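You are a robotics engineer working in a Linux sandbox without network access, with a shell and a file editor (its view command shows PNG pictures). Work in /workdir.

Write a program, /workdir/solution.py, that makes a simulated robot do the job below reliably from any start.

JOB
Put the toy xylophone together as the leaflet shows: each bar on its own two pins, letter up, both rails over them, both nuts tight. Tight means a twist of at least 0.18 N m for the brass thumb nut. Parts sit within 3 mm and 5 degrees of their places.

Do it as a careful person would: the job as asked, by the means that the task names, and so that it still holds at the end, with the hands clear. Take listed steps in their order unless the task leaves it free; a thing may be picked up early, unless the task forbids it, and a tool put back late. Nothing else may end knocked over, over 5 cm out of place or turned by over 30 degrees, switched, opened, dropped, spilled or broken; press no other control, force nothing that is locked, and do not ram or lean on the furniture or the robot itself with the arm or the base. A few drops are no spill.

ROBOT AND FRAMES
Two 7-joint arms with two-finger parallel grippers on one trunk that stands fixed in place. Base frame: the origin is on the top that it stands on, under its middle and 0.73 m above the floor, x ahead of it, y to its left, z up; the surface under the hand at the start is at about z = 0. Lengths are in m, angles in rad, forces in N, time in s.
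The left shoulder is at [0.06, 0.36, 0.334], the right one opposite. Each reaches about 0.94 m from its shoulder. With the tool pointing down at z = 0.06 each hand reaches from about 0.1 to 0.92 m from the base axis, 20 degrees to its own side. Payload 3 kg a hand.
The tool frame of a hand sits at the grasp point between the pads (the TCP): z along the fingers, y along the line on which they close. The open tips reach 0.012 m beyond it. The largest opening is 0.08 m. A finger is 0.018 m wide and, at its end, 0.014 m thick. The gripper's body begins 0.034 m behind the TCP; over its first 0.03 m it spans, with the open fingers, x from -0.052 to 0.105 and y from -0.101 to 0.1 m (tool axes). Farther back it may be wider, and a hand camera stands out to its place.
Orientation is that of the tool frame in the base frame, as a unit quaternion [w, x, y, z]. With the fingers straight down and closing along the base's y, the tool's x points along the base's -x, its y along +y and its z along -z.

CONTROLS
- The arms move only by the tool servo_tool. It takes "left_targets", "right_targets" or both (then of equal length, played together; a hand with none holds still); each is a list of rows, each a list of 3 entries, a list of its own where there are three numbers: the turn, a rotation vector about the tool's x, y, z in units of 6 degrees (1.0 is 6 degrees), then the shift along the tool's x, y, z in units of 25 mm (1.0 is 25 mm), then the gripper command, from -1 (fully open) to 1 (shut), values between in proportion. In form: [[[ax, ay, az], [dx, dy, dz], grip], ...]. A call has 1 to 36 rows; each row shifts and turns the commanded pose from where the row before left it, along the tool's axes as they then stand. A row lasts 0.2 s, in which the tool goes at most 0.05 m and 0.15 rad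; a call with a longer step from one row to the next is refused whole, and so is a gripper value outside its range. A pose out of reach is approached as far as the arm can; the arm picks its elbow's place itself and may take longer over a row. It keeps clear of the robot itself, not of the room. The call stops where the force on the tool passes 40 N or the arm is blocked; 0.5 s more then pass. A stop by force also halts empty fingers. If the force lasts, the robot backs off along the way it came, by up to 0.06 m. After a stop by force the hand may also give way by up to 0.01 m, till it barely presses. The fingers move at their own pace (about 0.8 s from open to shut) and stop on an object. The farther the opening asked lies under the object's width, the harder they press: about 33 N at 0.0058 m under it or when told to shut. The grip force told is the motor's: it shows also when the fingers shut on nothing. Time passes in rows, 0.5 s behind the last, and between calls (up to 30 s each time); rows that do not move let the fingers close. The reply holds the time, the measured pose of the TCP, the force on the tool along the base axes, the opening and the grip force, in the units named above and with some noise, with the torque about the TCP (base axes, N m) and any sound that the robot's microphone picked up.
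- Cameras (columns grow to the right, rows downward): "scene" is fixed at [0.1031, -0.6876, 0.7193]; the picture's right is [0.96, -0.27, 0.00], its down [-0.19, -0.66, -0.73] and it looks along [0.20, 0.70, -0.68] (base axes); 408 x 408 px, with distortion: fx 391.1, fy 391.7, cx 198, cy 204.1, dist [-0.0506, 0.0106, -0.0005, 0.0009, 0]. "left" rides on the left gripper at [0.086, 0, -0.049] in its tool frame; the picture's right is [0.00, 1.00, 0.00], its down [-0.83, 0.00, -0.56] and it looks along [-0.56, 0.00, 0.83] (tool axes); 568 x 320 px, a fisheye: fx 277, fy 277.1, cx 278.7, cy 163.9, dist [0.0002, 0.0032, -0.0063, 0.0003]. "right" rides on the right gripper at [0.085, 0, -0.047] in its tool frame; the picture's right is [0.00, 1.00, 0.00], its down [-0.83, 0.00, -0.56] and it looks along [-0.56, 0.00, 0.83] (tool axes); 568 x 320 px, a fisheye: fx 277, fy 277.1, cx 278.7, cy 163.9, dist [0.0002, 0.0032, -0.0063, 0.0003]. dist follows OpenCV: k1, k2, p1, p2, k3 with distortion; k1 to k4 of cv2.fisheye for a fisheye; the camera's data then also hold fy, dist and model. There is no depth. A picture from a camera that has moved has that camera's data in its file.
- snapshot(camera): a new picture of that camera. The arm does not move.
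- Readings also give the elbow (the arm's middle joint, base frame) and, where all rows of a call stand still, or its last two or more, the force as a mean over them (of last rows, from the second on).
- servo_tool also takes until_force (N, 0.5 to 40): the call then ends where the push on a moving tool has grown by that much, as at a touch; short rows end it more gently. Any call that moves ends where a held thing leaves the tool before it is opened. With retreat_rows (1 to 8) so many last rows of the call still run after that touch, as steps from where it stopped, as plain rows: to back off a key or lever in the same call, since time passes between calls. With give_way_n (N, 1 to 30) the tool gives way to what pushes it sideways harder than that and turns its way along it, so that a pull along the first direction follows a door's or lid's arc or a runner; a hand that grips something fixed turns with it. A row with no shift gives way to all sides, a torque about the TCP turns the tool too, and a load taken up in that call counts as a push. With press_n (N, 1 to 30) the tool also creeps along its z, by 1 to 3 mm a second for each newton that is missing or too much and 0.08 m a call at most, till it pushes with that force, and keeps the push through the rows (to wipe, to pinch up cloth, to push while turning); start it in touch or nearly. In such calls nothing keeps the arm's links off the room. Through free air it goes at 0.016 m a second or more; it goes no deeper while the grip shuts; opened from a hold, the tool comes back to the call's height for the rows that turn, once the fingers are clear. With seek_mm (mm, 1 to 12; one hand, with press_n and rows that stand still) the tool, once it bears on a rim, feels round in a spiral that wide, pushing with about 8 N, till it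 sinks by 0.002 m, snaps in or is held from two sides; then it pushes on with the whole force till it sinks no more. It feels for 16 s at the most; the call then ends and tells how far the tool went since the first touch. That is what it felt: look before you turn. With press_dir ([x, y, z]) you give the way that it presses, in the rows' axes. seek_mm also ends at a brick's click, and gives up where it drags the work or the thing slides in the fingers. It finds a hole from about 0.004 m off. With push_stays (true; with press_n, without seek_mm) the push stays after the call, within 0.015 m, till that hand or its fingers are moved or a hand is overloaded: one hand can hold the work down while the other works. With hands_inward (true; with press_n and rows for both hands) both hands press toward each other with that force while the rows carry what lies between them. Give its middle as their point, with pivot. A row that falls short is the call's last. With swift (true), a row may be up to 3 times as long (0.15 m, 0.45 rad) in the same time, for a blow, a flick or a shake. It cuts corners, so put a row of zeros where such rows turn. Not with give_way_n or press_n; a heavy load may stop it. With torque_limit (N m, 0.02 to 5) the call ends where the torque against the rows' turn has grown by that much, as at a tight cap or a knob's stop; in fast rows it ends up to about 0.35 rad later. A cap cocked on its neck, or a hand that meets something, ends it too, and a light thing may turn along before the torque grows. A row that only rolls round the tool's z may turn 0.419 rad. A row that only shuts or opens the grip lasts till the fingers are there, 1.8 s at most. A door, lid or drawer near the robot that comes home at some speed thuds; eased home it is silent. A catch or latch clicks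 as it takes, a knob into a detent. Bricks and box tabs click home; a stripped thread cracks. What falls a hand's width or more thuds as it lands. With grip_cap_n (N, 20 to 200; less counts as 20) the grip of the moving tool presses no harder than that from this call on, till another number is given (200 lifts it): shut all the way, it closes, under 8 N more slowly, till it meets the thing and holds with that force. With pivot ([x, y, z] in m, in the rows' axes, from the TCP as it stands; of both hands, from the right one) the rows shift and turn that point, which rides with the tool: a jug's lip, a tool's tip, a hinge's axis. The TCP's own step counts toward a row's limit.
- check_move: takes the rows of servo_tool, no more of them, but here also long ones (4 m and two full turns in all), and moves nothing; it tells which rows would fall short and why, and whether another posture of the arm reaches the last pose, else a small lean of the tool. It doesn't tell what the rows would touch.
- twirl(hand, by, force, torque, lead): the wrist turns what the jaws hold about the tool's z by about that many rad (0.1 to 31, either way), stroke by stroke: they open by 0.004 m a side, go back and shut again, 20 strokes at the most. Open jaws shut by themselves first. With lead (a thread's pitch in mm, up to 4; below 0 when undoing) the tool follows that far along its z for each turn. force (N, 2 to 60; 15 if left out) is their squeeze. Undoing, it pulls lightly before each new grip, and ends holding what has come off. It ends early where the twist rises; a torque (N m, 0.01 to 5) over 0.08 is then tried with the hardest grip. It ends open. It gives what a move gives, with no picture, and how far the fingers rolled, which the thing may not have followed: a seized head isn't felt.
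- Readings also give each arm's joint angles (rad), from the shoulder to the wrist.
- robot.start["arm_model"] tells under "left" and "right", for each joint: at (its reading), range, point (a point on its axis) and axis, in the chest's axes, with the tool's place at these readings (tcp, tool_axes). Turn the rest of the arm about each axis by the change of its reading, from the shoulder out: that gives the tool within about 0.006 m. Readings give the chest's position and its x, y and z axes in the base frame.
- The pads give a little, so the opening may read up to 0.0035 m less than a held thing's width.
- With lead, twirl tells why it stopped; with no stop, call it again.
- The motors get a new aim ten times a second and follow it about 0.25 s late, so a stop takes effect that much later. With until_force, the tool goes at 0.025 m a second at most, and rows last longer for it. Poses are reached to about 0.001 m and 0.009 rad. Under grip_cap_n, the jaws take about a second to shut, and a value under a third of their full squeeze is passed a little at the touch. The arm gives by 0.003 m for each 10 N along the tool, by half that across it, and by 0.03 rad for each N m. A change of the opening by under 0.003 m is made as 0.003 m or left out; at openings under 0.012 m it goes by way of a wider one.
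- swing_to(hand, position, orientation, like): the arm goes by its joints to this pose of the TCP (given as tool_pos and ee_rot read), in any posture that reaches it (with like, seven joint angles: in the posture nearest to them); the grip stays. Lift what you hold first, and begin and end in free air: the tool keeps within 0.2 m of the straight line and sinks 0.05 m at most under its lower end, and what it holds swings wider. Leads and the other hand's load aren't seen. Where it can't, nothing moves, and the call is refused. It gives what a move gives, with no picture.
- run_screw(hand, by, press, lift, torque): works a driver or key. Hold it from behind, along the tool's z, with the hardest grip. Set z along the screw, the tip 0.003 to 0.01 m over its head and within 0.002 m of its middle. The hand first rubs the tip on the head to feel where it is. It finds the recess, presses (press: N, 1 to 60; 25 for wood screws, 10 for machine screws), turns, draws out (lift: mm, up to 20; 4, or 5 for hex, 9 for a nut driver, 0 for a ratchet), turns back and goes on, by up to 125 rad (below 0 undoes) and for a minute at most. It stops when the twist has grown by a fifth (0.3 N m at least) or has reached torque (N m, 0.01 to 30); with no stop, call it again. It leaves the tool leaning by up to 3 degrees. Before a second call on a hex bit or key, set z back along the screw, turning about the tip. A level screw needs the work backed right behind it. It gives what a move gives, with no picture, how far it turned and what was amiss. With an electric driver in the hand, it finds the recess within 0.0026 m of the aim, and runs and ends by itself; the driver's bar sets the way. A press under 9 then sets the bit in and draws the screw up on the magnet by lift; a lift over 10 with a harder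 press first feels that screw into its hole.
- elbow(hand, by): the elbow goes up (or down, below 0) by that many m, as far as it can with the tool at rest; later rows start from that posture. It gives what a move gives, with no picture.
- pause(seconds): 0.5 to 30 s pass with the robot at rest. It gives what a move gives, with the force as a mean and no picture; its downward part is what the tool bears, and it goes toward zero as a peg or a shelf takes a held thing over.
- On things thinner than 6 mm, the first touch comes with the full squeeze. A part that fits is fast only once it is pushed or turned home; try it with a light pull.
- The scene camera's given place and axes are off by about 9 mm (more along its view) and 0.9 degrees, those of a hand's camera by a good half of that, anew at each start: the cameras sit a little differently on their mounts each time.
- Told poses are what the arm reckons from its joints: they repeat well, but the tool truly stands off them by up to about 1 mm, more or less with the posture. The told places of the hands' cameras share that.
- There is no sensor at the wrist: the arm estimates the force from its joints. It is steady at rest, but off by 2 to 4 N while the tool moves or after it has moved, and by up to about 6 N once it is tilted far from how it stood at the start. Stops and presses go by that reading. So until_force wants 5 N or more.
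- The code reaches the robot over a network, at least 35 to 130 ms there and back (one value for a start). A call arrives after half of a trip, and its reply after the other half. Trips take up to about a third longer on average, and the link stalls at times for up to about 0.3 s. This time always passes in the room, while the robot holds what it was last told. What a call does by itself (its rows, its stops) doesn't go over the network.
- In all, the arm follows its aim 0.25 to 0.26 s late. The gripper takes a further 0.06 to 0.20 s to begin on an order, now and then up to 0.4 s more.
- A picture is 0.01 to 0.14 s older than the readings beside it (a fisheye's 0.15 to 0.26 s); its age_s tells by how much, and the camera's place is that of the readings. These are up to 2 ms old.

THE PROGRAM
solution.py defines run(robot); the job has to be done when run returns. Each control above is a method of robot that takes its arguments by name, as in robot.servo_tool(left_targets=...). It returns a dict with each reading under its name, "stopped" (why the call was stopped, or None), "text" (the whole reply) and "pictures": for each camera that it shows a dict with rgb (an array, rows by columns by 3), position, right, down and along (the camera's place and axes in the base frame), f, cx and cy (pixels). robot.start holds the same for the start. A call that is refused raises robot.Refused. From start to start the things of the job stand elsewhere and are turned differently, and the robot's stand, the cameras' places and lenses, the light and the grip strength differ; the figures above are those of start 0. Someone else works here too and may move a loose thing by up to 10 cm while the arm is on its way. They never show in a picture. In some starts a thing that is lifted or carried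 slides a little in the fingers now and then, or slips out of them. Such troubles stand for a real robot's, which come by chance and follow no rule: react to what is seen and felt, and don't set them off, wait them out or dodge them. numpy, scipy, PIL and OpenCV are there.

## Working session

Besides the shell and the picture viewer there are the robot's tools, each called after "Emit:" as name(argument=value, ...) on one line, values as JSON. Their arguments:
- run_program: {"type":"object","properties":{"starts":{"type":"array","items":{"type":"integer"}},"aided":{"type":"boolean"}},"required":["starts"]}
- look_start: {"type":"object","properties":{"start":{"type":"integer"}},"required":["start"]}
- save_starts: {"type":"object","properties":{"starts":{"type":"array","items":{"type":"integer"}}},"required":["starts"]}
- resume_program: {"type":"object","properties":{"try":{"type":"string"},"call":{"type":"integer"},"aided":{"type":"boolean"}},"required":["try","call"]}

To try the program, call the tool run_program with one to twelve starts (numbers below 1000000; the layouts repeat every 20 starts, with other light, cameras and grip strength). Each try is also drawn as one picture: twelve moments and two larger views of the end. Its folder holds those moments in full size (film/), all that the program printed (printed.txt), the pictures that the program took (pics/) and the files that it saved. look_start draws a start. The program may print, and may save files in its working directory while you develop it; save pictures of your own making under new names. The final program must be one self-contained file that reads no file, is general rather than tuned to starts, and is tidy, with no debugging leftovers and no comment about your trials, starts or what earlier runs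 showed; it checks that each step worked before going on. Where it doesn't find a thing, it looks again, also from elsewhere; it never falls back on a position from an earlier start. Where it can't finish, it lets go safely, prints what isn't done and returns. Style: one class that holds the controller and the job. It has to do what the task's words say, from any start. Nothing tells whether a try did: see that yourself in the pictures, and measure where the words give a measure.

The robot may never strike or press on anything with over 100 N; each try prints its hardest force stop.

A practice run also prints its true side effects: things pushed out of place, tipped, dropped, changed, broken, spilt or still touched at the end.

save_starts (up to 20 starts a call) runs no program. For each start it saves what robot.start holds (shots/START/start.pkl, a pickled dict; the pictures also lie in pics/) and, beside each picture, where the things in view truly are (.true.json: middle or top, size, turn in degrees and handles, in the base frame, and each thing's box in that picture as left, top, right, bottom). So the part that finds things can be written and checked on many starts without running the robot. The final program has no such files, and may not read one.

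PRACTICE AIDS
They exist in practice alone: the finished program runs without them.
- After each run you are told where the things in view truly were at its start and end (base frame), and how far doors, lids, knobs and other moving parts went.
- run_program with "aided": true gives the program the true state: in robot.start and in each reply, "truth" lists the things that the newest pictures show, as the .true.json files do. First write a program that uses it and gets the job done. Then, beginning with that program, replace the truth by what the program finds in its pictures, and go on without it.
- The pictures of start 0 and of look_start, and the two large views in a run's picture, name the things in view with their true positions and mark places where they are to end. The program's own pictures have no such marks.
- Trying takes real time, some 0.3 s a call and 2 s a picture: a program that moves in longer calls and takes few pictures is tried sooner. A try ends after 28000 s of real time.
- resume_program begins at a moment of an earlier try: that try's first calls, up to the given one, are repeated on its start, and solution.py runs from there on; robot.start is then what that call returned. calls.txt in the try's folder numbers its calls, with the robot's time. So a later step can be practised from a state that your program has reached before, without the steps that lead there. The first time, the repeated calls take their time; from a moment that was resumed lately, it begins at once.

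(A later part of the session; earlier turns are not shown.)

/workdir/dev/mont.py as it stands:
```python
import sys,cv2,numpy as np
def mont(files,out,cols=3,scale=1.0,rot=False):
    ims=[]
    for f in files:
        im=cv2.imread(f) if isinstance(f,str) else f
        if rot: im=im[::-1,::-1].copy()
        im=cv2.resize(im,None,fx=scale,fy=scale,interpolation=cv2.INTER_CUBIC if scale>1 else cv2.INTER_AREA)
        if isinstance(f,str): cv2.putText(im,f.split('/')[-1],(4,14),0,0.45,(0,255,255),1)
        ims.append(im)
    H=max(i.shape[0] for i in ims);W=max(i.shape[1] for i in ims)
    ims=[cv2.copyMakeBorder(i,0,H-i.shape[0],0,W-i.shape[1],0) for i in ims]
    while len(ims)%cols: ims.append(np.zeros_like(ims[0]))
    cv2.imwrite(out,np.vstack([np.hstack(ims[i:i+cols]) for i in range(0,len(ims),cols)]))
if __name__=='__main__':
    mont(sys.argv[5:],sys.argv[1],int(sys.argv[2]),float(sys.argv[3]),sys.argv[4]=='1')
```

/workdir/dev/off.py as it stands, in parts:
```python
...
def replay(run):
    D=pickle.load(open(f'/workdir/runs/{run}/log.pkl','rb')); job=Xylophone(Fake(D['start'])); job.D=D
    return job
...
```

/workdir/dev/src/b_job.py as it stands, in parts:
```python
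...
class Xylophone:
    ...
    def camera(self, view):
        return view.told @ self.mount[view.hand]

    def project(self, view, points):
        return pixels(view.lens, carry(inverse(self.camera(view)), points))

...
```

```bash
cd /workdir/dev; cat wrap.py; cat off.py; cat sum2.py; cat t21.py; cat t20.py; cat pf.py; cat m9.py
```

```text
# ---- dev harness
import pickle as _pk, functools as _ft, traceback as _tb, time as _tm
np.set_printoptions(precision=1,suppress=True,linewidth=220)
_out=None
def log(*a):
    global _out
    if _out is None: _out=open('out.txt','w')
    print(*a,file=_out,flush=True)
def _p(T): return None if T is None else f'{T[:3,3]*1000} r{turn_of(T)/DEG}'
class _Tap:
    def __init__(s,r): s._r=r; s.seen={}; s.handled=set(); s.moves=[]
    def __getattr__(s,k): return getattr(s._r,k)
    def snapshot(s,**a):
        r=s._r.snapshot(**a)
        t=r.get('truth'); t=t.get('things',t) if isinstance(t,dict) else t
        s.truth=t
        for x in t or []:
            if 'centre' not in x: continue
            n=x['name']; c=np.array(x['centre']); old=s.seen.setdefault(n,[]); twin=2 if ('rail' in n or 'thumb' in n) else 1
            d=[np.linalg.norm(c-o[0]) for o in old]; k=int(np.argmin(d)) if d else None
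            if k is None or d[k]>0.03 and len(old)<twin: old.append((c,x.get('yaw',0))); continue
            dy=(x.get('yaw',0)-old[k][1]+90)%180-90
            if twin==1 and (d[k]>0.0035 or abs(dy)>2.5 and 'nut' not in n) and not any(h.split()[0] in n for h in s.handled) and not ('bar' in n and abs(c[2]-0.036)<0.002): log('      MOVED',n,old[k],c.round(3).tolist(),x.get('yaw'),x.get('tilt')); s.moves.append(n.split()[-1]+f' {d[k]*1000:.0f}mm {dy:.0f}deg')
            old[k]=(c,x.get('yaw',0))
        s.handled={p.name for p in s.job.load.values() if p}
        w=getattr(s.job,'watch','nut').split()[0]
        if t: log('      TRUTH',[(x['name'].split()[-1],x['centre'],x['tilt'],x['yaw']) for x in t if w in x['name'] and 'tilt' in x or 'frame' in x['name']])
        return r
class Dev(Xylophone):
    def __init__(s,robot):
        super().__init__(_Tap(robot)); s.robot.job=s; s.swings=[]; s.views=[]; s.fits=[]; s.n=0; s.depth=0; s.truth={}
    def call(s,control,**a):
        s.n+=1; s.robot.handled|={p.name for p in s.load.values() if p}
        try: ok=super().call(control,**a)
        except Exception as e: control=='swing_to' or log('  '*s.depth,'REFUSED',control,str(e)[:200]); raise
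        if not ok: log('  '*s.depth,'STOP',control,s.now['stopped'][:110])
        for k in list(s.now):
            if not k.startswith(('left_','right_','chest','pictures','text','arm_model','truth','time','head pan','left joints','right joints','stops so far')) and k!='stopped' and k.startswith('stopped in'): s.now.pop(k)
            elif not k.startswith(('left_','right_','chest','pictures','text','arm_model','truth','time','head pan','left joints','right joints','stops so far')) and k!='stopped': log('  '*s.depth,'NOTE',k,s.now.pop(k))
        return ok
    def snap(s,hand,aim=None):
        v=super().snap(hand,aim); s.n+=1; v.id=len(s.views); v.n=s.n; v.opening=s.now[hand+'_opening']; v.q=s.posture(hand); s.views.append(v); return v
    def fit(s,subject,views,slack,reaches,calibrate=False):
        before=subject.pose; part=s.load[views[0].hand]
        rec=dict(name=subject.name,before=before,views=[v.id for v in views],slack=slack,reaches=reaches,mount=dict(s.mount),frame=s.frame.pose,solids=list(s.frame.solids),load=part and (part.name,part.in_hand))
        a=super().fit(subject,views,slack,reaches,calibrate); rec.update(after=subject.pose,support=a); s.fits.append(rec)
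        if calibrate or a>0.55 or reaches[0]>8: log('  '*s.depth,f'fit#{len(s.fits)-1} v{views[0].id}',subject.name,f'{a:.2f}',_p(subject.pose),'d',_p(inverse(before)@subject.pose), ('mount '+_p(s.mount[views[0].hand])) if calibrate else '')
        return a
    def slide(s,hand,goal,step=0.02,**feel):
        ok=super().slide(hand,goal,step,**feel); t=s.tool(hand)
        log('  '*s.depth,'slide',ok,goal[:3,3]*1000,'err',(t[:3,3]-goal[:3,3])*1000,np.round(turn_of(t@inverse(goal))/DEG,2).tolist(),'F',s.now[hand+'_wrist_force'],'op',s.now[hand+'_opening'],'q',s.posture(hand))
        return ok
    def travel(s,hand,goals,depth=0.0,dislike=None):
        n=s.n; t=_tm.process_time(); i=super().travel(hand,goals,depth,dislike)
        log('  '*s.depth,'travel',hand,i,s.tool(hand)[:3,3]*1000,'q',s.posture(hand),'risk',s.risk(hand,s.posture(hand)[None])[0],'calls',s.n-n,f'cpu {_tm.process_time()-t:.1f}')
        return i
    def swing(s,hand,q,splits=2):
        q0=s.posture(hand); path=np.linspace(q0,q,21); T,P,A=forward(s.arms[hand],path); tl=np.degrees(np.arccos(np.clip(-T[:,2,2],-1,1))); line=np.linspace(T[0,:3,3],T[-1,:3,3],21)
        ok=super().swing(hand,q,splits); err=np.abs(s.posture(hand)-q).max()
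        if ok and np.abs(s.posture(hand)-q0).max()>0:
            room=s.gaps(hand,np.linspace(q0,s.posture(hand),21),CLEAR)[0]; s.swings.append((s.n,hand,q0,q,s.posture(hand),s.load[hand] and s.load[hand].name,room))
            if np.any((room.min(1)<[-0.004,-0.01,0.012,0.005,0])&(room.min(1)<room[:,[0,-1]].min(1)-0.003)): log('  '*s.depth,'NEAR',hand,room.min(1)*1000,s.load[hand] and s.load[hand].name)
        if not ok or err>0.25 or getattr(s,'verbose',0):
            if splits==2: log('  '*s.depth,'swing',int(ok),f'tilt {tl[0]:.0f} {tl.max():.0f} {tl[-1]:.0f} rot {np.linalg.norm(turn_of(inverse(T[0])@T[-1]))/DEG:.0f} z {T[0,2,3]:.2f} {T[:,2,3].min():.2f} {T[-1,2,3]:.2f} dev {np.linalg.norm(T[:,:3,3]-line,axis=1).max():.2f}',q0,q-q0,T[-1,:3,3]*1000,f'err {err:.2f}')
        return ok
    def roll(s,hand,angle,step,**feel):
        y=yaw_of(s.tool(hand)); ok=super().roll(hand,angle,step,**feel)
        if angle>0: log('  '*s.depth,'ROLL',angle,feel,f'went {((y-yaw_of(s.tool(hand)))/DEG+20)%360-20:.0f}',s.tool(hand)[:3,3]*1000,'F',s.now[hand+'_wrist_force'],'grip',s.now[hand+'_grasp_force'],'q',s.posture(hand))
        return ok
    def save(s):
        _pk.dump(dict(swings=s.swings,leaflet=s.leaflet.pose,views=s.views,fits=s.fits,start=s.robot.start,mount=s.mount),open('log.pkl','wb'))
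def _traced(name):
    f=getattr(Xylophone,name)
    def g(s,*a,**k):
        if name=='put_on': s.watch=a[0].name
        log('  '*s.depth+f'>{name}',*[getattr(x,'name',x if isinstance(x,str) else '') for x in a],f't={s.now["time"]} n={s.n}'); s.depth+=1
        try: r=f(s,*a,**k)
        finally: s.depth-=1
        if r is None or isinstance(r,(bool,str,np.bool_)): log('  '*s.depth+f'<{name}',r)
        return r
    setattr(Dev,name,g)
for _n in 'lower reach_for locate calibrate survey pick place line_up check_seat put_on measure set_down tighten turn_over inspect'.split():
    if hasattr(Xylophone,_n): _traced(_n)
def run(robot):
    job=resumed(robot,RESUME) if 'RESUME' in globals() else Dev(robot)
    try: main(job)
    except Exception: log(_tb.format_exc()); print(_tb.format_exc()[-150:])
    finally: job.save()
    print('done:',[p.name.split()[0] for p in job.bars+job.rails+job.nuts if p.done],'t',job.now['time'],'calls',job.n,'pics',len(job.views),'cpu',round(_tm.process_time()),job.robot.moves[:8])
import glob as _glob
def resumed(robot,run):
    if isinstance(run,dict): run=run[min(run,key=lambda t:abs(t-robot.start['time']))]
    D=_pk.load(open(_glob.glob(f'/workdir/runs/{run}*/log.pkl')[0],'rb'))
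    st={**D['start'],**{k:v for k,v in robot.start.items() if k!='pictures'}}
    class W:
        start=D['start']; Refused=robot.Refused
        def __getattr__(s,k): return getattr(robot,k)
    job=Dev(W()); job.now=st; job.mount=D['mount']; job.D=D
    return job

def restore(job):
    """frame pose and pieces as of the last fit before the resumed moment"""
    vs=job.D['views']; fs=[f for f in job.D['fits'] if f['name']=='frame' and vs[f['views'][0]].lens.get('t',None) is None and vs[f['views'][0]].n<=job.resume_n]
    f=fs[-1]; job.frame.pose=f['after']; job.frame.solids=f['solids']; job.frame.looks=job.frame.looks|{s.stuff for s in f['solids'] if s.trust<1}
    job.leaflet.pose=pose([0.49,0.01,0])
import sys,pickle,time,glob; sys.path.insert(0,'/workdir/dev')
import numpy as np
src=''.join(open(f).read() for f in sorted(glob.glob('/workdir/dev/src/[a-d]_*.py')))
exec(compile(src,'sol','exec'))
from mont import mont
np.set_printoptions(precision=2,suppress=True,linewidth=200)
class Fake:
    Refused=RuntimeError
    def __init__(s,start): s.start=start
def old_views(job,L):
    V=[]
    for tag,c,r in L[1:]:
        job.now.update(r['state']); lens=r['pictures'][c]
        V.append(Record(tag=tag,hand=c,lens=lens,told=job.told_camera(lens),tool=job.tool(c),fingers=placed(finger_solids(0.08),job.tool(c))))
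    return V
def draw(job,view,subjects,scale=2,reach=2):
    im=cv2.resize(view.lens['rgb'][...,::-1],None,fx=scale,fy=scale,interpolation=cv2.INTER_CUBIC)
    for s in subjects:
        e=job.edges(s,view,reach)
        if e:
            for u,k,o in zip(e.spots,e.strength,e.offsets):
                cv2.circle(im,tuple(((u+.5)*scale-.5).round().astype(int)),1 if scale>1.6 else 0,(0,255,0) if k>0 and abs(o)<1.2 else (0,0,255),-1)
    return im
def replay(run):
    D=pickle.load(open(f'/workdir/runs/{run}/log.pkl','rb')); job=Xylophone(Fake(D['start'])); job.D=D
    return job
def named(job,name): return [p for p in [job.frame,job.leaflet]+job.bars+job.rails+job.nuts if p.name==name][0]
def setup(job,k,after=True):
    f=job.D['fits'][k]; job.mount=dict(f['mount']); job.frame.pose=f['frame']
    job.frame.solids=make_frame().solids+[s for s in f['solids'] if s.trust<1]
    V=[job.D['views'][i] for i in f['views']]; job.load={h:None for h in SIDES}
    for v in V: v.fingers=placed(finger_solids(v.opening),v.tool)
    if f['load']: p=named(job,f['load'][0]); p.in_hand=f['load'][1]; job.load[V[0].hand]=p
    s=named(job,f['name']); s.pose=f['after' if after else 'before']
    return s,V,f
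def show(run,groups,scale=1.5,cols=2,out='/tmp/a.png'):
    job=replay(run); ims=[]
    for g in groups:
        im=None
        for k in np.atleast_1d(g):
            s,V,f=setup(job,k); v=V[0]
            if im is None: im=cv2.resize(v.lens['rgb'][...,::-1],None,fx=scale,fy=scale,interpolation=cv2.INTER_CUBIC); y=16
            e=job.edges(s,v,2)
            if e:
                for u,kk,o in zip(e.spots,e.strength,e.offsets): cv2.circle(im,tuple(((u+.5)*scale-.5).round().astype(int)),1,(0,255,0) if kk>0 and abs(o)<1.5 else (0,0,255),-1)
            cv2.putText(im,f"#{k} {s.name} {f['support']:.2f}",(4,y),0,0.5,(0,255,255),1); y+=16
        ims.append(im)
    mont(ims,out,cols,1)
import sys,re
for run in sys.argv[1:]:
    print('==',run); line=''; L=open(f'/workdir/runs/{run}/out.txt').read().split('\n'); truth=''; fits=[]
    for i,l in enumerate(L):
        t=l.strip()
        if t.startswith('TRUTH'): truth=t
        if t.startswith('fit#'): fits.append(t)
        if l.startswith('>put_on'): print(line) if line else 0; line=f'{i} '+t.split()[1]+':'
        elif l.startswith('>inspect'): line+=' |inspect'
        elif t.startswith('>measure'): fits=[]; who=t.split()[1]
        elif t.startswith('<measure'):
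            b=max(fits,key=lambda x:float(re.search(r' (\d\.\d\d) ',x).group(1))) if fits else ''
            tr=[x for x in eval(truth[6:]) if x[0]!='frame'] if truth else []
            m=re.search(r' (\d\.\d\d) \[([^\]]*)\]',b); p=[float(v) for v in m.group(2).split()] if m else [0,0,0]
            e=lambda x:sum((a*1000-c)**2 for a,c in zip(x[1],p))**.5
            tr=min(tr,key=e) if tr else None
            line+=f" M{'' if 'True' in t else '-FAIL'}@{i}({m.group(1) if m else ''}"+(f' z{tr[1][2]*1000:.0f} t{tr[2]} e{e(tr):.0f})' if tr else ')')
        elif t.startswith('<pick'): line+=' pick'+('-FAIL' if 'None' in t else '')
        elif t.startswith('<place'): line+=' placed' if 'True' in t else ''
        elif t=='<topple True': line+=' TOPPLE'
        elif t.startswith('>set_down') and l[0]==' ': line+=' SETDOWN'
        elif t.startswith('<lower False'): line+=' lower-FAIL'
        elif t.startswith('>turn_over'): line+=' TURN'
        elif t.startswith('>locate'): line+=' LOCATE-'+t.split()[1]
        elif t.startswith('>tighten'): line+=' tighten'
        elif t.startswith('DROPPED'): line+=' DROP'
        elif 'held thing left' in t and t.startswith('STOP'): line+=' (slip)'
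        elif t.startswith('STOP') and 'torque' not in t and 'as much as' not in t: line+=f' [{t[5:70]}]'
        elif t.startswith('MOVED xylo'): line+=' {'+t.split()[2]+'}'
        elif t.startswith(('UNFIN','Traceback')) or 'Error' in t: line+=' '+t
    print(line)
from off import *
import re,sys
run,line=sys.argv[1],int(sys.argv[2])
L=open(f'/workdir/runs/{run}/out.txt').read().split('\n')
k=int(re.search(r'fit#(\d+)',[l for l in L[line:] if 'fit#' in l][0]).group(1))
job=replay(run); job.leaflet.pose=job.D['leaflet']; s,V,f=setup(job,k,False)
G=job.grips(s); T=V[0].tool; print('tool',T[:3,3]*1000,yaw_of(T)/DEG,'part',s.pose[:3,3]*1000,'frame',job.frame.pose[:3,3]*1000)
for g in G[:int(sys.argv[3])]:
    T=s.pose@g.pose; print(round(g.dislike,2),'w',round(g.width*1000,1),'in part',g.pose[:3,3]*1000,'yaw',round(yaw_of(T)/DEG),'tilt',round(180-tilt_of(T)/DEG),'blocked',job.obstruction(T,g.width+0.014,s),'studs',[(carry(inverse(T)@job.frame.pose,np.array([0,y,0.069]))*1000).round() for y in (-.035,.035)])
from off import *
import re
def remeasure(run,ids,name,place,verbose=False):
    job=replay(run); F=job.D['fits']; V=job.D['views']; job.leaflet.pose=job.D['leaflet']
    k=[i for i,f in enumerate(F) if f['views'][0]<ids[0]][-1]; setup(job,k)[0].pose=None; job.frame.pose=F[k]['frame']; job.load={h:None for h in SIDES}
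    s=named(job,name); s.pose=pose(place); vs=[V[i] for i in ids]
    it=iter(vs); job.look=lambda *a,**k: next(it); job.hand_for=lambda p: vs[0].hand
    ok=job.measure(s); print(ok,s.pose[:3,3]*1000,tilt_of(s.pose)/DEG); return job,s,vs
def showgrips(job,s,n=6):
    t=time.time(); G=job.grips(s); print(len(G),time.time()-t)
    for g in G[:n]:
        T=s.pose@g.pose; print(round(g.dislike,2),'w',round(g.width*1000,1),'in part',g.pose[:3,3]*1000,'tool tilt',round(180-tilt_of(T)/DEG),'inhand',round(tilt_of(DOWNWARD@g.pose)/DEG),'blocked',job.obstruction(T,g.width+0.014,s))
if __name__=='__main__':
    for run,ids,name,p in (('029_start12',(41,42,43),'yellow bar',(0.28,0,0.1)),('029_start3',(92,93,94),'green bar',(0.32,0.01,0.1)),('029_start6',(35,36,37),'orange bar',(0.37,-0.08,0.1))):
        job,s,vs=remeasure(run,ids,name,p); showgrips(job,s)
import sys,re
for run in sys.argv[1:]:
    L=open(f'/workdir/runs/{run}/out.txt').read().split('\n')
    for i,l in enumerate(L):
        if l.strip()=='<pick None':
            a=max(j for j in range(i) if L[j].strip().startswith('>pick')); B=[x.strip() for x in L[a:i]]
            fits=[re.search(r' (\d\.\d\d) ',x).group(1) for x in B if x.startswith('fit#')]
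            sl=[re.sub(r'\s+',' ',re.sub(r'\] \[.*F ','] F ',x[6:].split(' q ')[0])) for x in B if x.startswith('slide False')]
            tv=[x.split()[1] for x in B if x.startswith('travel')]
            print(run[4:],a,B[0].split()[1],tv,fits,sl,'SLIP' if any('held thing' in x for x in B) else '')
RESUME='027_start12'
def main(job):
    hand='left'; S=[s for s in job.D['swings'] if 435<s[0]<443]; S.pop(3)
    def rep(tag):
        job.snap(hand); t=job.tool(hand)
        r=min((x for x in job.robot.truth if 'rail' in x['name']),key=lambda x:np.linalg.norm(np.array(x['centre'])-t[:3,3]))
        f=[x['centre'] for x in job.robot.truth if 'frame' in x['name']]
        print(tag,(t[:3,3]*1000).round(),'pitch',round(np.degrees(np.arcsin(t[2,0])),1),'roll',round(np.degrees(np.arcsin(t[2,1])),1),r['centre'],r['tilt'],r['foot_top_z'],f,job.now[hand+'_opening'],job.now[hand+'_wrist_force'])
    rep('start')
    for n,h,q0,q,q1,l,room in S:
        for k in (1,2,3):
            ok=job.swing(hand,q0+(q1-q0)*k/3,0); rep(f'{n}.{k} {int(ok)}')
```

```bash
cd /workdir; ls runs | tail -30; du -sh runs; df -h . | tail -1; cd dev; for s in 1 3 6 12; do echo == $s; python3 sum2.py 030_start$s | cut -c1-260; done
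```

```text
024_start11
025_start0
025_start1
025_start2
025_start3
025_start4
025_start6
025_start7
025_start8
026_start1
026_start10
026_start12
026_start9
027_start1
027_start12
027_start13
027_start14
027_start16
027_start17
027_start18
027_start19
028_start12
029_start1
029_start12
029_start3
029_start6
030_start1
030_start12
030_start3
030_start6
4.5G	runs
/dev/vda        252G  6.0G   76G   8% /
== 1
== 030_start1
 LOCATE-frame
45 red: pick DROP M@91(0.94 z5 t0 e1) pick-FAIL M@131(0.92 z5 t0 e1) pick-FAIL M@170(0.91 z5 t0 e1) pick-FAIL M@209(0.92 z5 t0 e1) pick placed
247 orange: pick DROP M@293(0.96 z38 t99 e1) pick SETDOWN M@344(0.98 z21 t0 e1) pick placed
382 yellow: (slip) pick-FAIL M@424(0.95 z21 t0 e2) pick-FAIL M@461(0.96 z21 t0 e1) pick-FAIL M@501(0.96 z21 t0 e1) pick DROP M@547(0.91 z25 t17 e1) pick SETDOWN M@595(0.95 z21 t0 e2) pick placed
634 green: pick DROP M@680(0.93 z43 t90 e1) pick-FAIL M@717(0.92 z43 t90 e1) pick SETDOWN M@766(0.96 z21 t0 e1) pick placed
804 teal: pick DROP M@852(0.97 z18 t6 e1) pick placed
890 blue: pick DROP M@936(0.90 z43 t90 e1) pick SETDOWN M@985(0.98 z21 t0 e1) pick placed
1023 purple: pick DROP M@1069(0.95 z5 t180 e1) pick TURN SETDOWN M@1129(0.96 z21 t0 e1) pick placed
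1167 pink: pick DROP M@1214(0.97 z13 t0 e1) pick placed |inspect
1312 keeper: pick DROP M@1377(0.85 z33 t160 e1) pick DROP M@1494(0.61 z36 t0 e141) pick SETDOWN M@1604(0.84 z36 t0 e535) pick SETDOWN M@1706(0.90 z36 t0 e529) pick placed
1796 keeper: pick SETDOWN lower-FAIL lower-FAIL lower-FAIL lower-FAIL M@1883(0.95 z21 t0 e1) pick SETDOWN lower-FAIL lower-FAIL lower-FAIL lower-FAIL M@2023(0.96 z36 t0 e287) pick SETDOWN lower-FAIL lower-FAIL lower-FAIL lower-FAIL M@2163(0.96 z36 t0 e287) pic
3005 thumb: M@3040(0.84 z17 t0 e1) (slip) pick-FAIL M@3088(0.84 z17 t0 e1) pick DROP M-FAIL@3115( z13 t90 e373) LOCATE-thumb M@3153(0.87 z13 t90 e1) pick SETDOWN M@3213(0.88 z13 t90 e1) pick SETDOWN M@3272(0.89 z13 t90 e0) pick SETDOWN M@3331(0.83 z13 t90 e0) 
== 3
== 030_start3
 LOCATE-frame
43 red: pick DROP M@90(0.94 z29 t161 e1) pick TURN SETDOWN M@149(0.97 z21 t0 e0) pick placed
187 orange: pick DROP M@233(0.97 z5 t0 e1) pick-FAIL M@272(0.94 z5 t0 e1) pick-FAIL M@311(0.94 z5 t0 e1) [servo_tool stopped in row 5 (right hand): the force on the tool p] pick-FAIL M@350(0.94 z5 t0 e1) pick-FAIL M@389(0.94 z5 t0 e1) pick-FAIL M@428(0.93 z5 t
== 6
== 030_start6
 LOCATE-frame
43 red: pick DROP M@90(0.93 z36 t180 e1) pick TURN SETDOWN M@149(0.97 z21 t0 e1) pick SETDOWN M@199(0.96 z21 t0 e1) pick placed
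237 orange: pick DROP M@283(0.97 z49 t57 e0) pick-FAIL M@323(0.95 z49 t56 e1) pick-FAIL M@363(0.96 z49 t56 e0) pick-FAIL M@403(0.96 z49 t56 e0) pick SETDOWN M@465(0.95 z28 t90 e0) pick SETDOWN M@515(0.98 z21 t0 e1) pick-FAIL M@556(0.98 z21 t0 e1) pick SETDOWN 
647 yellow: pick DROP M@693(0.84 z5 t0 e1) pick placed
732 green: pick DROP M@778(0.91 z5 t180 e1) pick-FAIL M@816(0.96 z5 t180 e1) pick-FAIL M@855(0.92 z5 t180 e0) pick-FAIL M@894(0.93 z5 t180 e1) pick-FAIL M@933(0.95 z5 t180 e0) pick-FAIL M@972(0.93 z5 t180 e1) pick-FAIL M@1011(0.94 z5 t180 e0) pick TURN SETDOWN
1107 teal: pick-FAIL M@1142(0.95 z21 t0 e1) pick DROP M@1190(0.95 z13 t0 e1) pick placed
1228 blue: pick DROP M@1274(0.86 z20 t180 e1) pick TURN SETDOWN lower-FAIL M@1339(0.95 z5 t0 e2) pick placed
1377 purple: pick DROP M@1423(0.97 z17 t5 e1) pick placed
1462 pink: pick DROP M@1508(0.97 z41 t30 e1) pick placed |inspect
1606 keeper: pick DROP M@1652(0.97 z11 t2 e1) pick SETDOWN M@1754(0.97 z36 t0 e296) pick DROP M@1853(0.97 z36 t0 e169) pick placed
1946 keeper: pick DROP M@1992(0.97 z45 t0 e1) pick SETDOWN M@2096(0.97 z36 t0 e538) pick DROP M@2194(0.92 z36 t0 e162) (slip) pick-FAIL M@2286(0.88 z36 t0 e162) pick SETDOWN M-FAIL@2409(0.21 z36 t0 e687) LOCATE-keeper M-FAIL@2439(0.06 z36 t0 e772) M-FAIL@2469(
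== 12
== 030_start12
 LOCATE-frame
43 red: pick DROP M@89(0.97 z30 t163 e1) pick TURN SETDOWN (slip) M@147(0.97 z21 t0 e1) pick placed
185 orange: pick SETDOWN M@245(0.75 z21 t0 e2) pick-FAIL M@281(0.72 z21 t0 e2) pick-FAIL M@316(0.73 z21 t0 e2) [servo_tool stopped in row 3 (right hand): the arm was blocked (ar] pick-FAIL M@355(0.74 z21 t0 e1) pick DROP M@401(0.96 z47 t5 e1) pick placed
439 yellow: pick DROP M@486(0.80 z36 t0 e4) pick placed
524 green: pick DROP M@570(0.73 z42 t138 e4) pick SETDOWN M@620(0.56 z21 t180 e4) pick TURN SETDOWN M@679(0.51 z21 t0 e2) pick placed
717 teal: pick DROP M@766(0.84 z9 t4 e4) UNFINISHED the teal bar is out of reach
```

```bash
cd /workdir/runs/030_start1; sed -n '1796,1890p' out.txt | grep -v "fit#" | cut -c1-230 | head -70; echo ......; sed -n '3153,3215p' out.txt | grep -v "fit#" | cut -c1-230 | head -50
```

```text
<put_on None
>put_on keeper rail t=2264.3 n=1339
  >pick keeper rail t=2264.3 n=1339
    >reach_for keeper rail t=2264.3 n=1339
       travel right 1 [ 290.2 -393.9  114.4] q [ 1.2  0.2 -1.5  2.7 -2.6 -0.4 -0.8] risk [1.1] calls 4 cpu 5.4
      TRUTH [('frame', [0.264, 0.009, 0.035], 0, -88.0), ('rail', [0.229, 0.008, 0.053], 180, 95.0), ('rail', [0.291, -0.393, 0.021], 0, 1.0)]
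     slide True [ 290.2 -393.5   60.7] err [-0.6 -0.5 -0.7] [0.11, 0.12, -0.3] F [-0.7, 0.7, 0.0] op 0.0304 q [ 0.5  0.3 -0.9  2.8 -2.2 -0.3 -1.3]
      TRUTH [('frame', [0.264, 0.009, 0.035], 0, -88.0), ('rail', [0.229, 0.008, 0.053], 180, 95.0), ('rail', [0.291, -0.393, 0.021], 0, 1.0)]
     slide True [ 289.9 -393.6   25.9] err [-0.6  0.   0.5] [0.11, 0.12, 0.23] F [0.1, 0.9, 0.3] op 0.0304 q [-0.2  0.3 -0.2  2.8 -2.1 -0.1 -1.5]
     slide True [ 289.4 -393.6  115. ] err [0.2 0.3 0.2] [0.0, -0.0, 0.11] F [2.0, -0.8, 0.2] op 0.0158 q [ 1.2  0.3 -1.6  2.8 -2.5 -0.5 -1. ]
      TRUTH [('frame', [0.264, 0.009, 0.035], 0, -88.0), ('rail', [0.229, 0.008, 0.053], 180, 95.0), ('rail', [0.291, -0.394, 0.109], 26, 2.0)]
  <pick right
  >set_down right t=2294.4 n=1357
    >lower right  t=2294.4 n=1357
       slide True [ 289.8 -393.4  169.7] err [-0.1  0.1 -2.2] [-0.23, -0.35, -0.34] F [-1.3, 0.9, -1.3] op 0.0156 q [ 2.   0.2 -2.3  2.7 -2.9 -0.6 -0.5]
       travel right None [ 289.7 -393.3  167.5] q [ 2.   0.2 -2.3  2.7 -2.9 -0.6 -0.5] risk [6.5] calls 1 cpu 5.4
    <lower False
     travel right None [ 289.7 -393.3  167.5] q [ 2.   0.2 -2.3  2.7 -2.9 -0.6 -0.5] risk [6.5] calls 0 cpu 16.5
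      TRUTH [('frame', [0.264, 0.009, 0.035], 0, -88.0), ('rail', [0.229, 0.008, 0.053], 180, 95.0), ('rail', [0.291, -0.393, 0.161], 27, 2.0)]
    >lower right  t=2319.9 n=1360
       travel right None [ 289.7 -393.1  167.3] q [ 2.   0.2 -2.3  2.7 -2.9 -0.6 -0.5] risk [6.5] calls 0 cpu 44.8
    <lower False
     travel right None [ 289.7 -393.1  167.3] q [ 2.   0.2 -2.3  2.7 -2.9 -0.6 -0.5] risk [6.5] calls 0 cpu 13.1
      TRUTH [('frame', [0.264, 0.009, 0.035], 0, -88.0), ('rail', [0.229, 0.008, 0.053], 180, 95.0), ('rail', [0.291, -0.393, 0.161], 27, 2.0)]
    >lower right  t=2351.0 n=1362
       travel right None [ 289.7 -393.1  167.3] q [ 2.   0.2 -2.3  2.7 -2.9 -0.6 -0.5] risk [6.5] calls 0 cpu 48.2
    <lower False
    >lower right  t=2351.0 n=1362
       travel right None [ 289.7 -393.1  167.3] q [ 2.   0.2 -2.3  2.7 -2.9 -0.6 -0.5] risk [6.5] calls 0 cpu 4.9
    <lower False
     STOP servo_tool stopped in row 36 (right hand): the force on the tool changed by as much as was asked; the commanded pose now 
     slide False [ 289.7 -393.1   12. ] err [-0.7 -0.4 14.5] [0.22, 0.46, 0.11] F [0.2, 0.0, 0.9] op 0.0156 q [-0.2  0.3 -0.2  2.8 -2.1 -0.1 -1.5]
     slide True [ 289.  -393.4  115. ] err [ 0.2  0.  -0.3] [0.12, -0.11, -0.0] F [-1.1, 0.7, 0.6] op 0.0226 q [ 1.2  0.2 -1.5  2.8 -2.6 -0.4 -0.9]
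  <set_down None
  >measure keeper rail t=2392.2 n=1365
     travel right 10 [ 353.9 -530.2  249.1] q [ 0.7 -1.  -1.2  2.6 -0.7  1.4 -1.9] risk [0.1] calls 3 cpu 1.7
      TRUTH [('frame', [0.264, 0.009, 0.035], 0, -88.0), ('rail', [0.229, 0.008, 0.053], 180, 95.0), ('rail', [0.29, -0.394, 0.021], 0, 1.0)]
     travel right 14 [ 337.7 -372.2  187.7] q [ 1.4 -1.  -1.3  2.7 -0.9  1.7  0.4] risk [0.1] calls 2 cpu 2.7
      TRUTH [('frame', [0.264, 0.009, 0.035], 0, -88.0), ('rail', [0.229, 0.008, 0.053], 180, 95.0), ('rail', [0.29, -0.394, 0.021], 0, 1.0)]
     travel right 2 [ 355.4 -258.7  248.3] q [ 1.6 -1.1 -1.1  2.7 -0.9  1.6 -3.1] risk [0.2] calls 2 cpu 1.3
      TRUTH [('frame', [0.264, 0.009, 0.035], 0, -88.0), ('rail', [0.229, 0.008, 0.053], 180, 95.0), ('rail', [0.29, -0.394, 0.021], 0, 1.0)]
  <measure True
  >inspect  t=2416.8 n=1378
     travel left 0 [298.4  10.4 133.9] q [0.6 0.1 0.3 2.5 0.3 0.8 0.6] risk [0.] calls 2 cpu 0.7
      TRUTH [('frame', [0.264, 0.009, 0.035], 0, -88.0), ('rail', [0.229, 0.008, 0.053], 180, 95.0), ('rail', [0.29, -0.394, 0.021], 0, 1.0)]
    >check_seat red bar  t=2437.9 n=1385
......
    <measure True
  <locate None
  >pick thumb nut t=3674.2 n=1908
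    >reach_for thumb nut t=3674.2 n=1908
       travel left 3 [367.5  18.7 115.4] q [-0.8 -0.9  1.8  2.5  1.3  0.9 -3.1] risk [0.1] calls 1 cpu 1.2
      TRUTH [('frame', [0.264, 0.009, 0.035], 0, -88.0), ('nut', [0.372, 0.018, 0.013], 90, 88.0), ('nut', [0.347, -0.301, 0.017], 0, 15.0)]
     slide True [364.   18.5  55.2] err [-0.3  0.6 -0.1] [0.2, 0.03, 0.38] F [-1.9, -0.5, -0.2] op 0.039 q [-0.9 -0.9  2.   2.4  1.4  0.8 -3.2]
      TRUTH [('frame', [0.264, 0.009, 0.035], 0, -88.0), ('nut', [0.372, 0.018, 0.013], 90, 88.0), ('nut', [0.347, -0.301, 0.017], 0, 15.0)]
     slide True [366.2  19.   19.9] err [ 0.7 -0.6  0.2] [0.23, 0.23, 0.03] F [-1.8, 0.0, 0.2] op 0.039 q [-1.1 -0.9  2.2  2.4  1.4  0.6 -3.2]
     slide True [366.8  18.4 115. ] err [-1.2 -0.2 -0.7] [-0.0, -0.0, -0.0] F [0.2, 0.0, -1.9] op 0.025 q [-0.8 -0.7  1.8  2.5  1.1  0.7 -3.1]
      TRUTH [('frame', [0.264, 0.009, 0.035], 0, -88.0), ('nut', [0.371, 0.018, 0.108], 90, 88.0), ('nut', [0.347, -0.301, 0.017], 0, 15.0)]
  <pick left
  >set_down left t=3696.9 n=1920
     travel left 0 [343.5  60.9 223.8] q [-0.8 -0.9  1.4  2.4  1.   1.6 -0. ] risk [0.] calls 4 cpu 1.7
      TRUTH [('frame', [0.264, 0.009, 0.035], 0, -88.0), ('nut', [0.337, 0.061, 0.218], 105, -8.0), ('nut', [0.347, -0.301, 0.017], 0, 15.0)]
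    >lower left  t=3706.9 n=1926
       travel left 0 [388.7 -10.8 114.6] q [-0.2  0.5  1.   2.3 -0.6  0.8 -2.4] risk [1.3] calls 6 cpu 6.9
       slide True [388.1 -11.2  36.1] err [-1.  -0.1 -0.1] [0.01, 0.04, -0.19] F [-1.9, 1.0, -0.6] op 0.0249 q [-0.   0.7  0.8  2.3 -0.8  0.7 -2.3]
       STOP servo_tool stopped in row 8 (left hand): the force on the tool changed by as much as was asked; the commanded pose now li
       slide False [388.1 -11.2  20.1] err [0.3 0.6 1.9] [0.01, 0.04, -0.19] F [-2.2, 1.5, 2.0] op 0.0249 q [-0.   0.7  0.8  2.2 -0.9  0.6 -2.3]
    <lower True
     slide True [388.4 -10.6 115. ] err [-0.9  0.1  0.6] [0.0, 0.0, -0.0] F [-1.8, 1.7, -0.5] op 0.0319 q [-0.2  0.5  1.   2.3 -0.6  0.8 -2.4]
  <set_down None
  >measure thumb nut t=3741.3 n=1936
     travel right 8 [389.2 -10.7 124.2] q [ 0.5  0.2  0.3  2.5 -0.1  0.5 -1.1] risk [0.1] calls 2 cpu 0.8
      TRUTH [('frame', [0.264, 0.009, 0.035], 0, -88.0), ('nut', [0.382, -0.024, 0.013], 90, -120.0), ('nut', [0.347, -0.301, 0.017], 0, 15.0)]
     travel right 8 [391.5 -10.6 124.8] q [ 0.7  0.2  0.1  2.5 -0.   0.5  0.4] risk [0.] calls 1 cpu 0.7
      TRUTH [('frame', [0.264, 0.009, 0.035], 0, -88.0), ('nut', [0.382, -0.024, 0.013], 90, -120.0), ('nut', [0.347, -0.301, 0.017], 0, 15.0)]
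     travel right 0 [389.9 -13.7 124.6] q [-0.5  0.7  1.3  2.4 -1.   0.8 -2.8] risk [0.1] calls 3 cpu 0.8
      TRUTH [('frame', [0.264, 0.009, 0.035], 0, -88.0), ('nut', [0.382, -0.024, 0.013], 90, -120.0), ('nut', [0.347, -0.301, 0.017], 0, 15.0)]
  <measure True
  >pick thumb nut t=3763.8 n=1950
```

```bash
cd /workdir/runs/030_start1; ls; ls film | head -20; cat printed.txt | tail -5
```

```text
calls.txt
film
film.png
log.pkl
out.txt
pics
printed.txt
solution.py
00_0s.png
01_82s.png
02_188s.png
03_396s.png
04_758s.png
05_1050s.png
06_1612s.png
07_2208s.png
08_2942s.png
09_3435s.png
10_4013s.png
11_4553s.png
STOPPED the thumb nut can't be brought to its place
done: ['red', 'orange', 'yellow', 'green', 'teal', 'blue', 'purple', 'pink', 'keeper', 'keeper'] t 4552.5 calls 2321 pics 409 cpu 1868 []
```

```bash
cd /workdir/runs/030_start1; sed -n '1796,1812p' out.txt | grep "fit#" | cut -c1-200; grep -n "rail" out.txt | sed -n '1,2000p' | awk -F: '$1>1880 && $1<2700' | grep -A0 "TRUTH" | grep -o "^[0-9]*:\|('rail', \[0.2[89][^)]*)" | paste -sd' ' | fold -w 4000 | sed 's/ \([0-9]*:\)/\n\1/g' | grep -v "0.021\]" | grep rail | head -30; cd /workdir/dev; python3 - <<'E'
from off import *
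job=replay('030_start1'); V=job.D['views']
ids=[v.id for v in V if 1339<v.n<=1362]; print(ids)
mont([V[i].lens['rgb'][...,::-1] for i in ids[:4]],'/tmp/a.png',2,1)
E
```

```text
     fit#793 v219 keeper rail 0.96 [ 290.2 -393.5   20.2] r[-0.1 -0.1  1.1] d [ 0.5  0.7 -0.6] r[ 0.  -0.3 -0. ] 
     fit#794 v220 keeper rail 0.88 [ 289.9 -393.6   20.4] r[ 0.  -0.1  1.1] d [-0.4 -0.1  0.2] r[ 0.  -0.1  0. ] 
     fit#795 v221 keeper rail 0.12 [ 291.5 -393.2  109. ] r[-0.   0.7  1.6] d [ 1.7  0.2 -0.6] r[-0.   0.6  0.1] 
     fit#796 v221 keeper rail 0.15 [ 289.8 -393.2  108.7] r[-0.   0.4  1.6] d [-0.   0.2 -1. ] r[-0.   0.3  0.1] 
     fit#797 v221 keeper rail 0.05 [ 290.8 -393.3  109.7] r[  0.1 -10.    1.5] d [ 0.   0.1 -0.1] r[-0.  -0.1 -0. ] 
     fit#798 v221 keeper rail 0.10 [ 288.8 -392.7  109.5] r[-0.1 11.4  1.9] d [-0.   0.7 -0.3] r[-0.   1.3  0.4] 
[219, 220, 221, 222, 223]
```

View /tmp/a.png

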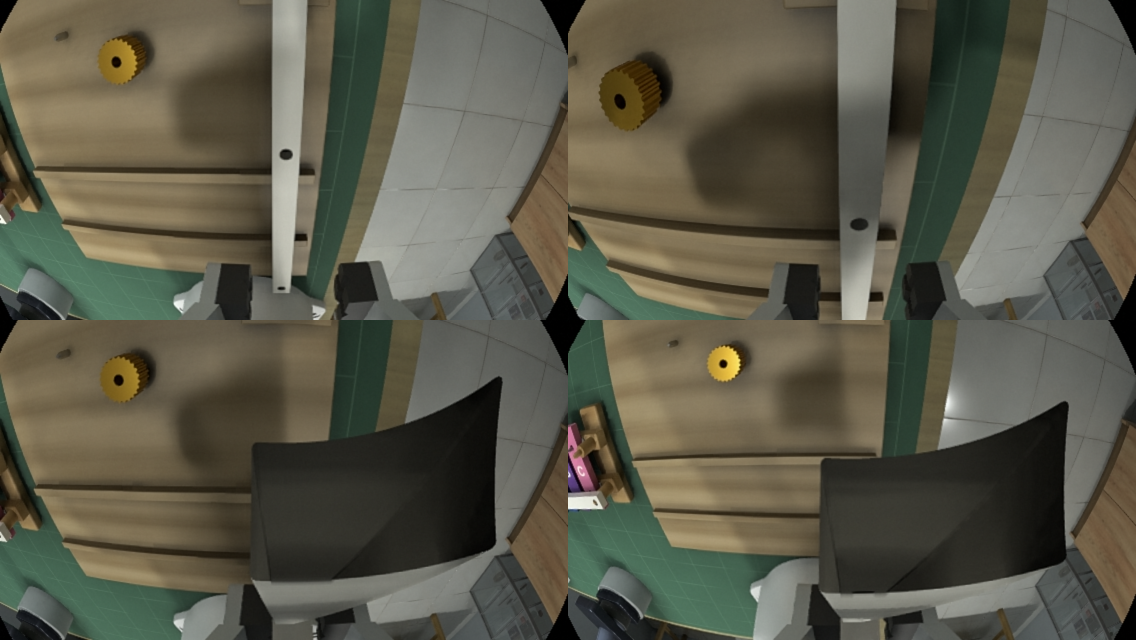

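```bash
cd /workdir/dev; python3 - <<'E'
from off import *
job=replay('030_start1'); V=job.D['views']; st=job.D['start']
a=st['pictures']['scene']['rgb'][...,::-1]
ims=[cv2.resize(a,None,fx=2,fy=2,interpolation=cv2.INTER_CUBIC)]
# views that see the right arm's foot
c=[]
for v in V:
    if v.n>1339: break
    if v.hand!='right': continue
    job.mount=job.D['mount']; p=job.project(v,np.array([[0.13,-0.39,0.02]]))[0]
    if 60<p[0]<500 and 40<p[1]<280: c.append((v.id,p.round(),(job.camera(v)[:3,3]*1000).round()))
print(c[:40])
cv2.imwrite('/tmp/a.png',ims[0])
E
```

```text
[(40, array([383., 264.]), array([ 332., -287.,  159.])), (42, array([382., 265.]), array([ 332., -288.,  159.])), (51, array([247., 214.]), array([ 302., -110.,  211.])), (52, array([384., 269.]), array([ 339., -284.,  159.])), (54, array([385., 268.]), array([ 340., -284.,  158.])), (108, array([279., 244.]), array([299., -14., 206.])), (148, array([438., 247.]), array([ 313., -237.,  158.])), (150, array([437., 246.]), array([ 313., -237.,  158.])), (153, array([ 76., 279.]), array([282.,  71., 197.])), (160, array([258., 230.]), array([298., -87., 199.]))]
```

View /tmp/a.png

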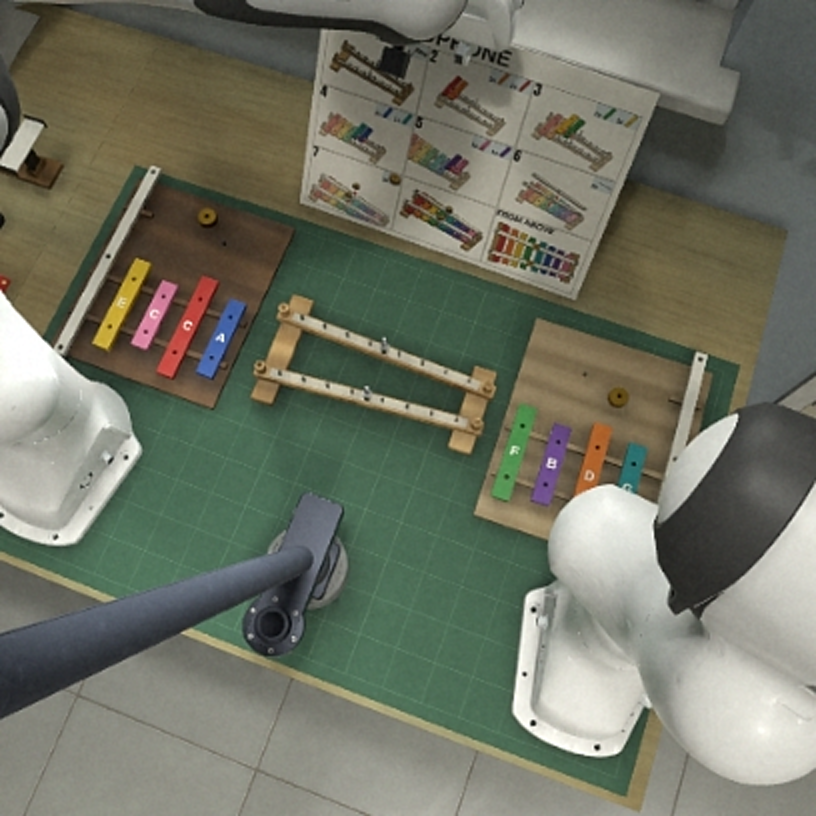

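```bash
cd /workdir/runs/030_start1; awk 'NR>=1796 && NR<3005' out.txt | awk '/>pick/{p=1} p{print NR+1795": "$0} /<pick/{p=0}' | grep -v "fit#" | sed -E "s/\('frame[^)]*\), //; s/\('rail', \[0.22[^)]*\),? ?//; s/err.*F / F /" | grep -v "reach_for" | cut -c1-200 | head -60; sed -n '1345,1358p' calls.txt | cut -c1-250
```

```text
1798:   >pick keeper rail t=2264.3 n=1339
1800:        travel right 1 [ 290.2 -393.9  114.4] q [ 1.2  0.2 -1.5  2.7 -2.6 -0.4 -0.8] risk [1.1] calls 4 cpu 5.4
1801:       TRUTH [('rail', [0.291, -0.393, 0.021], 0, 1.0)]
1803:      slide True [ 290.2 -393.5   60.7]  F [-0.7, 0.7, 0.0] op 0.0304 q [ 0.5  0.3 -0.9  2.8 -2.2 -0.3 -1.3]
1804:       TRUTH [('rail', [0.291, -0.393, 0.021], 0, 1.0)]
1806:      slide True [ 289.9 -393.6   25.9]  F [0.1, 0.9, 0.3] op 0.0304 q [-0.2  0.3 -0.2  2.8 -2.1 -0.1 -1.5]
1807:      slide True [ 289.4 -393.6  115. ]  F [2.0, -0.8, 0.2] op 0.0158 q [ 1.2  0.3 -1.6  2.8 -2.5 -0.5 -1. ]
1808:       TRUTH [('rail', [0.291, -0.394, 0.109], 26, 2.0)]
1816:   <pick right
1937:   >pick keeper rail t=2437.9 n=1385
1939:        travel right 1 [ 290.  -394.4  115. ] q [-1.4  0.2  1.4  2.7  2.7 -0.4  0.4] risk [1.2] calls 4 cpu 5.3
1940:       TRUTH [('bar', [0.268, -0.11, 0.036], 0, -88.0)]
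1942:      slide True [ 289.4 -394.2   60.3]  F [0.8, -0.5, 0.8] op 0.0295 q [-0.8  0.3  0.9  2.8  2.3 -0.3  0.9]
1943:       TRUTH [('bar', [0.268, -0.11, 0.036], 0, -88.0)]
1945:      slide True [ 289.7 -394.3   25.8]  F [-1.1, 0.7, 0.0] op 0.0295 q [-0.1  0.3  0.2  2.8  2.1 -0.1  1.1]
1946:      slide True [ 289.4 -394.5  115. ]  F [1.3, -1.6, -1.3] op 0.0158 q [-1.5  0.2  1.5  2.8  2.5 -0.4  0.6]
1947:       TRUTH [('bar', [0.268, -0.11, 0.036], 0, -88.0)]
1955:   <pick right
2077:   >pick keeper rail t=2625.3 n=1438
2079:        travel right 1 [ 289.9 -395.4  114.8] q [-1.5  0.3  1.5  2.8  2.5 -0.4  0.6] risk [1.] calls 4 cpu 5.3
2080:       TRUTH [('bar', [0.268, -0.11, 0.036], 0, -88.0)]
2082:      slide True [ 289.6 -395.2   60.4]  F [-0.2, 0.7, 0.3] op 0.0295 q [-0.9  0.3  1.   2.8  2.2 -0.3  1. ]
2083:       TRUTH [('bar', [0.268, -0.11, 0.036], 0, -88.0)]
2085:      slide True [ 289.7 -395.3   25.6]  F [0.3, 0.3, 0.9] op 0.0295 q [-0.   0.3  0.2  2.8  2.1 -0.1  1.2]
2086:      slide True [ 289.7 -395.3  115. ]  F [0.5, 0.7, -1.3] op 0.0158 q [-1.5  0.3  1.6  2.8  2.5 -0.5  0.7]
2087:       TRUTH [('bar', [0.268, -0.11, 0.036], 0, -88.0)]
2095:   <pick right
2217:   >pick keeper rail t=2813.5 n=1492
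2219:        travel right 1 [ 289.4 -396.2  114.6] q [-1.5  0.2  1.5  2.8  2.5 -0.4  0.6] risk [1.] calls 4 cpu 5.8
2220:       TRUTH [('bar', [0.268, -0.11, 0.036], 0, -88.0)]
2222:      slide True [ 289.5 -395.3   60.4]  F [0.9, -0.9, 0.0] op 0.0295 q [-0.9  0.3  1.   2.8  2.2 -0.3  1. ]
2223:       TRUTH [('bar', [0.268, -0.11, 0.036], 0, -88.0)]
2225:      slide True [ 289.1 -395.5   25.7]  F [-0.6, 0.3, -0.2] op 0.0295 q [ 0.   0.3  0.2  2.8  2.1 -0.1  1.2]
2226:      slide True [ 288.9 -395.4  115. ]  F [0.8, 0.8, 0.0] op 0.0158 q [-1.5  0.3  1.6  2.8  2.4 -0.5  0.7]
2227:       TRUTH [('bar', [0.268, -0.11, 0.036], 0, -88.0)]
2235:   <pick right
2356:   >pick keeper rail t=2992.7 n=1537
2358:        travel right 0 [ 290.3 -396.4  115. ] q [-1.5  0.3  1.6  2.8  2.5 -0.5 -2.5] risk [1.1] calls 4 cpu 5.3
2359:       TRUTH [('bar', [0.268, -0.11, 0.036], 0, -88.0)]
2361:      slide True [ 290.7 -395.5   60.4]  F [0.3, 1.6, -0.4] op 0.0295 q [-0.9  0.3  1.   2.8  2.1 -0.3 -2.1]
2362:       TRUTH [('bar', [0.268, -0.11, 0.036], 0, -88.0)]
2364:      slide True [ 291.  -395.4   25.4]  F [0.2, 1.6, 0.1] op 0.0295 q [-0.   0.3  0.2  2.8  2.  -0.1 -1.9]
2365:      slide True [ 291.6 -395.5  115. ]  F [1.9, 0.0, -0.7] op 0.0158 q [-1.5  0.3  1.6  2.8  2.4 -0.5 -2.4]
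2366:       TRUTH [('bar', [0.268, -0.11, 0.036], 0, -88.0)]
2369:   <pick right
2455:   >pick keeper rail t=3065.7 n=1579
2457:        swing 0 tilt 13 13 6 rot 33 z 0.31 0.12 0.12 dev 0.02 [-0.6 -0.9  1.1  2.5  0.9  1.   0.6] [-0.3 -0.2  0.6  0.1  0.5 -0.   0.3] [ 397.8 -138.2  115. ] err 0.17
2458:        swing 0 tilt 8 8 6 rot 29 z 0.17 0.11 0.11 dev 0.00 [-0.7 -1.   1.6  2.5  1.3  1.  -1.5] [-0.1 -0.2  0.1  0.1  0.2  0.1 -0.7] [ 397.8 -138.2  115. ] err 0.20
2459:        travel right 1 [ 398.2 -138.5  114.9] q [-1.  -0.5  1.8  2.7  1.   0.5 -2. ] risk [0.3] calls 17 cpu 6.6
2460:       TRUTH [('bar', [0.268, -0.11, 0.036], 0, -88.0)]
2462:      slide True [ 394.  -137.7   63.6]  F [-0.9, -0.3, 0.4] op 0.0229 q [-1.2 -0.6  2.1  2.6  1.2  0.4 -2.2]
2463:       TRUTH [('bar', [0.268, -0.11, 0.036], 0, -88.0)]
2465:      slide True [ 397.5 -138.2   29.1]  F [0.0, -0.3, 0.5] op 0.0229 q [-1.4 -0.7  2.3  2.6  1.4  0.4 -2.3]
2466:      slide True [ 397.2 -138.   115.8]  F [1.6, 0.3, -1.2] op 0.0085 q [-1.  -0.5  1.7  2.7  1.   0.5 -2. ]
2467:       TRUTH [('bar', [0.268, -0.11, 0.036], 0, -88.0)]
2469:   <pick right
2562:   >pick keeper rail t=3192.6 n=1642
2564:        travel right 0 [378.9  -7.4 114.6] q [-0.5  0.8  1.3  2.3 -1.   0.9 -2.8] risk [0.2] calls 3 cpu 1.7
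2565:       TRUTH [('bar', [0.268, -0.11, 0.036], 0, -88.0)]
2567:      slide True [382.3  -7.4  65.7]  F [0.3, 1.5, 1.0] op 0.0226 q [-0.4  0.9  1.1  2.3 -1.1  0.8 -2.8]
1345 2565.9 s servo_tool
1346 2567.4 s servo_tool
1347 2569.6 s servo_tool
1348 2573.5 s swing_to
1349 2575.8 s swing_to
1350 2578.0 s swing_to
1351 2579.1 s pause
1352 2579.1 s snapshot
1353 2584.0 s swing_to
1354 2585.9 s swing_to
1355 2587.0 s pause
1356 2587.0 s snapshot
1357 2590.9 s swing_to
1358 2595.1 s swing_to
```

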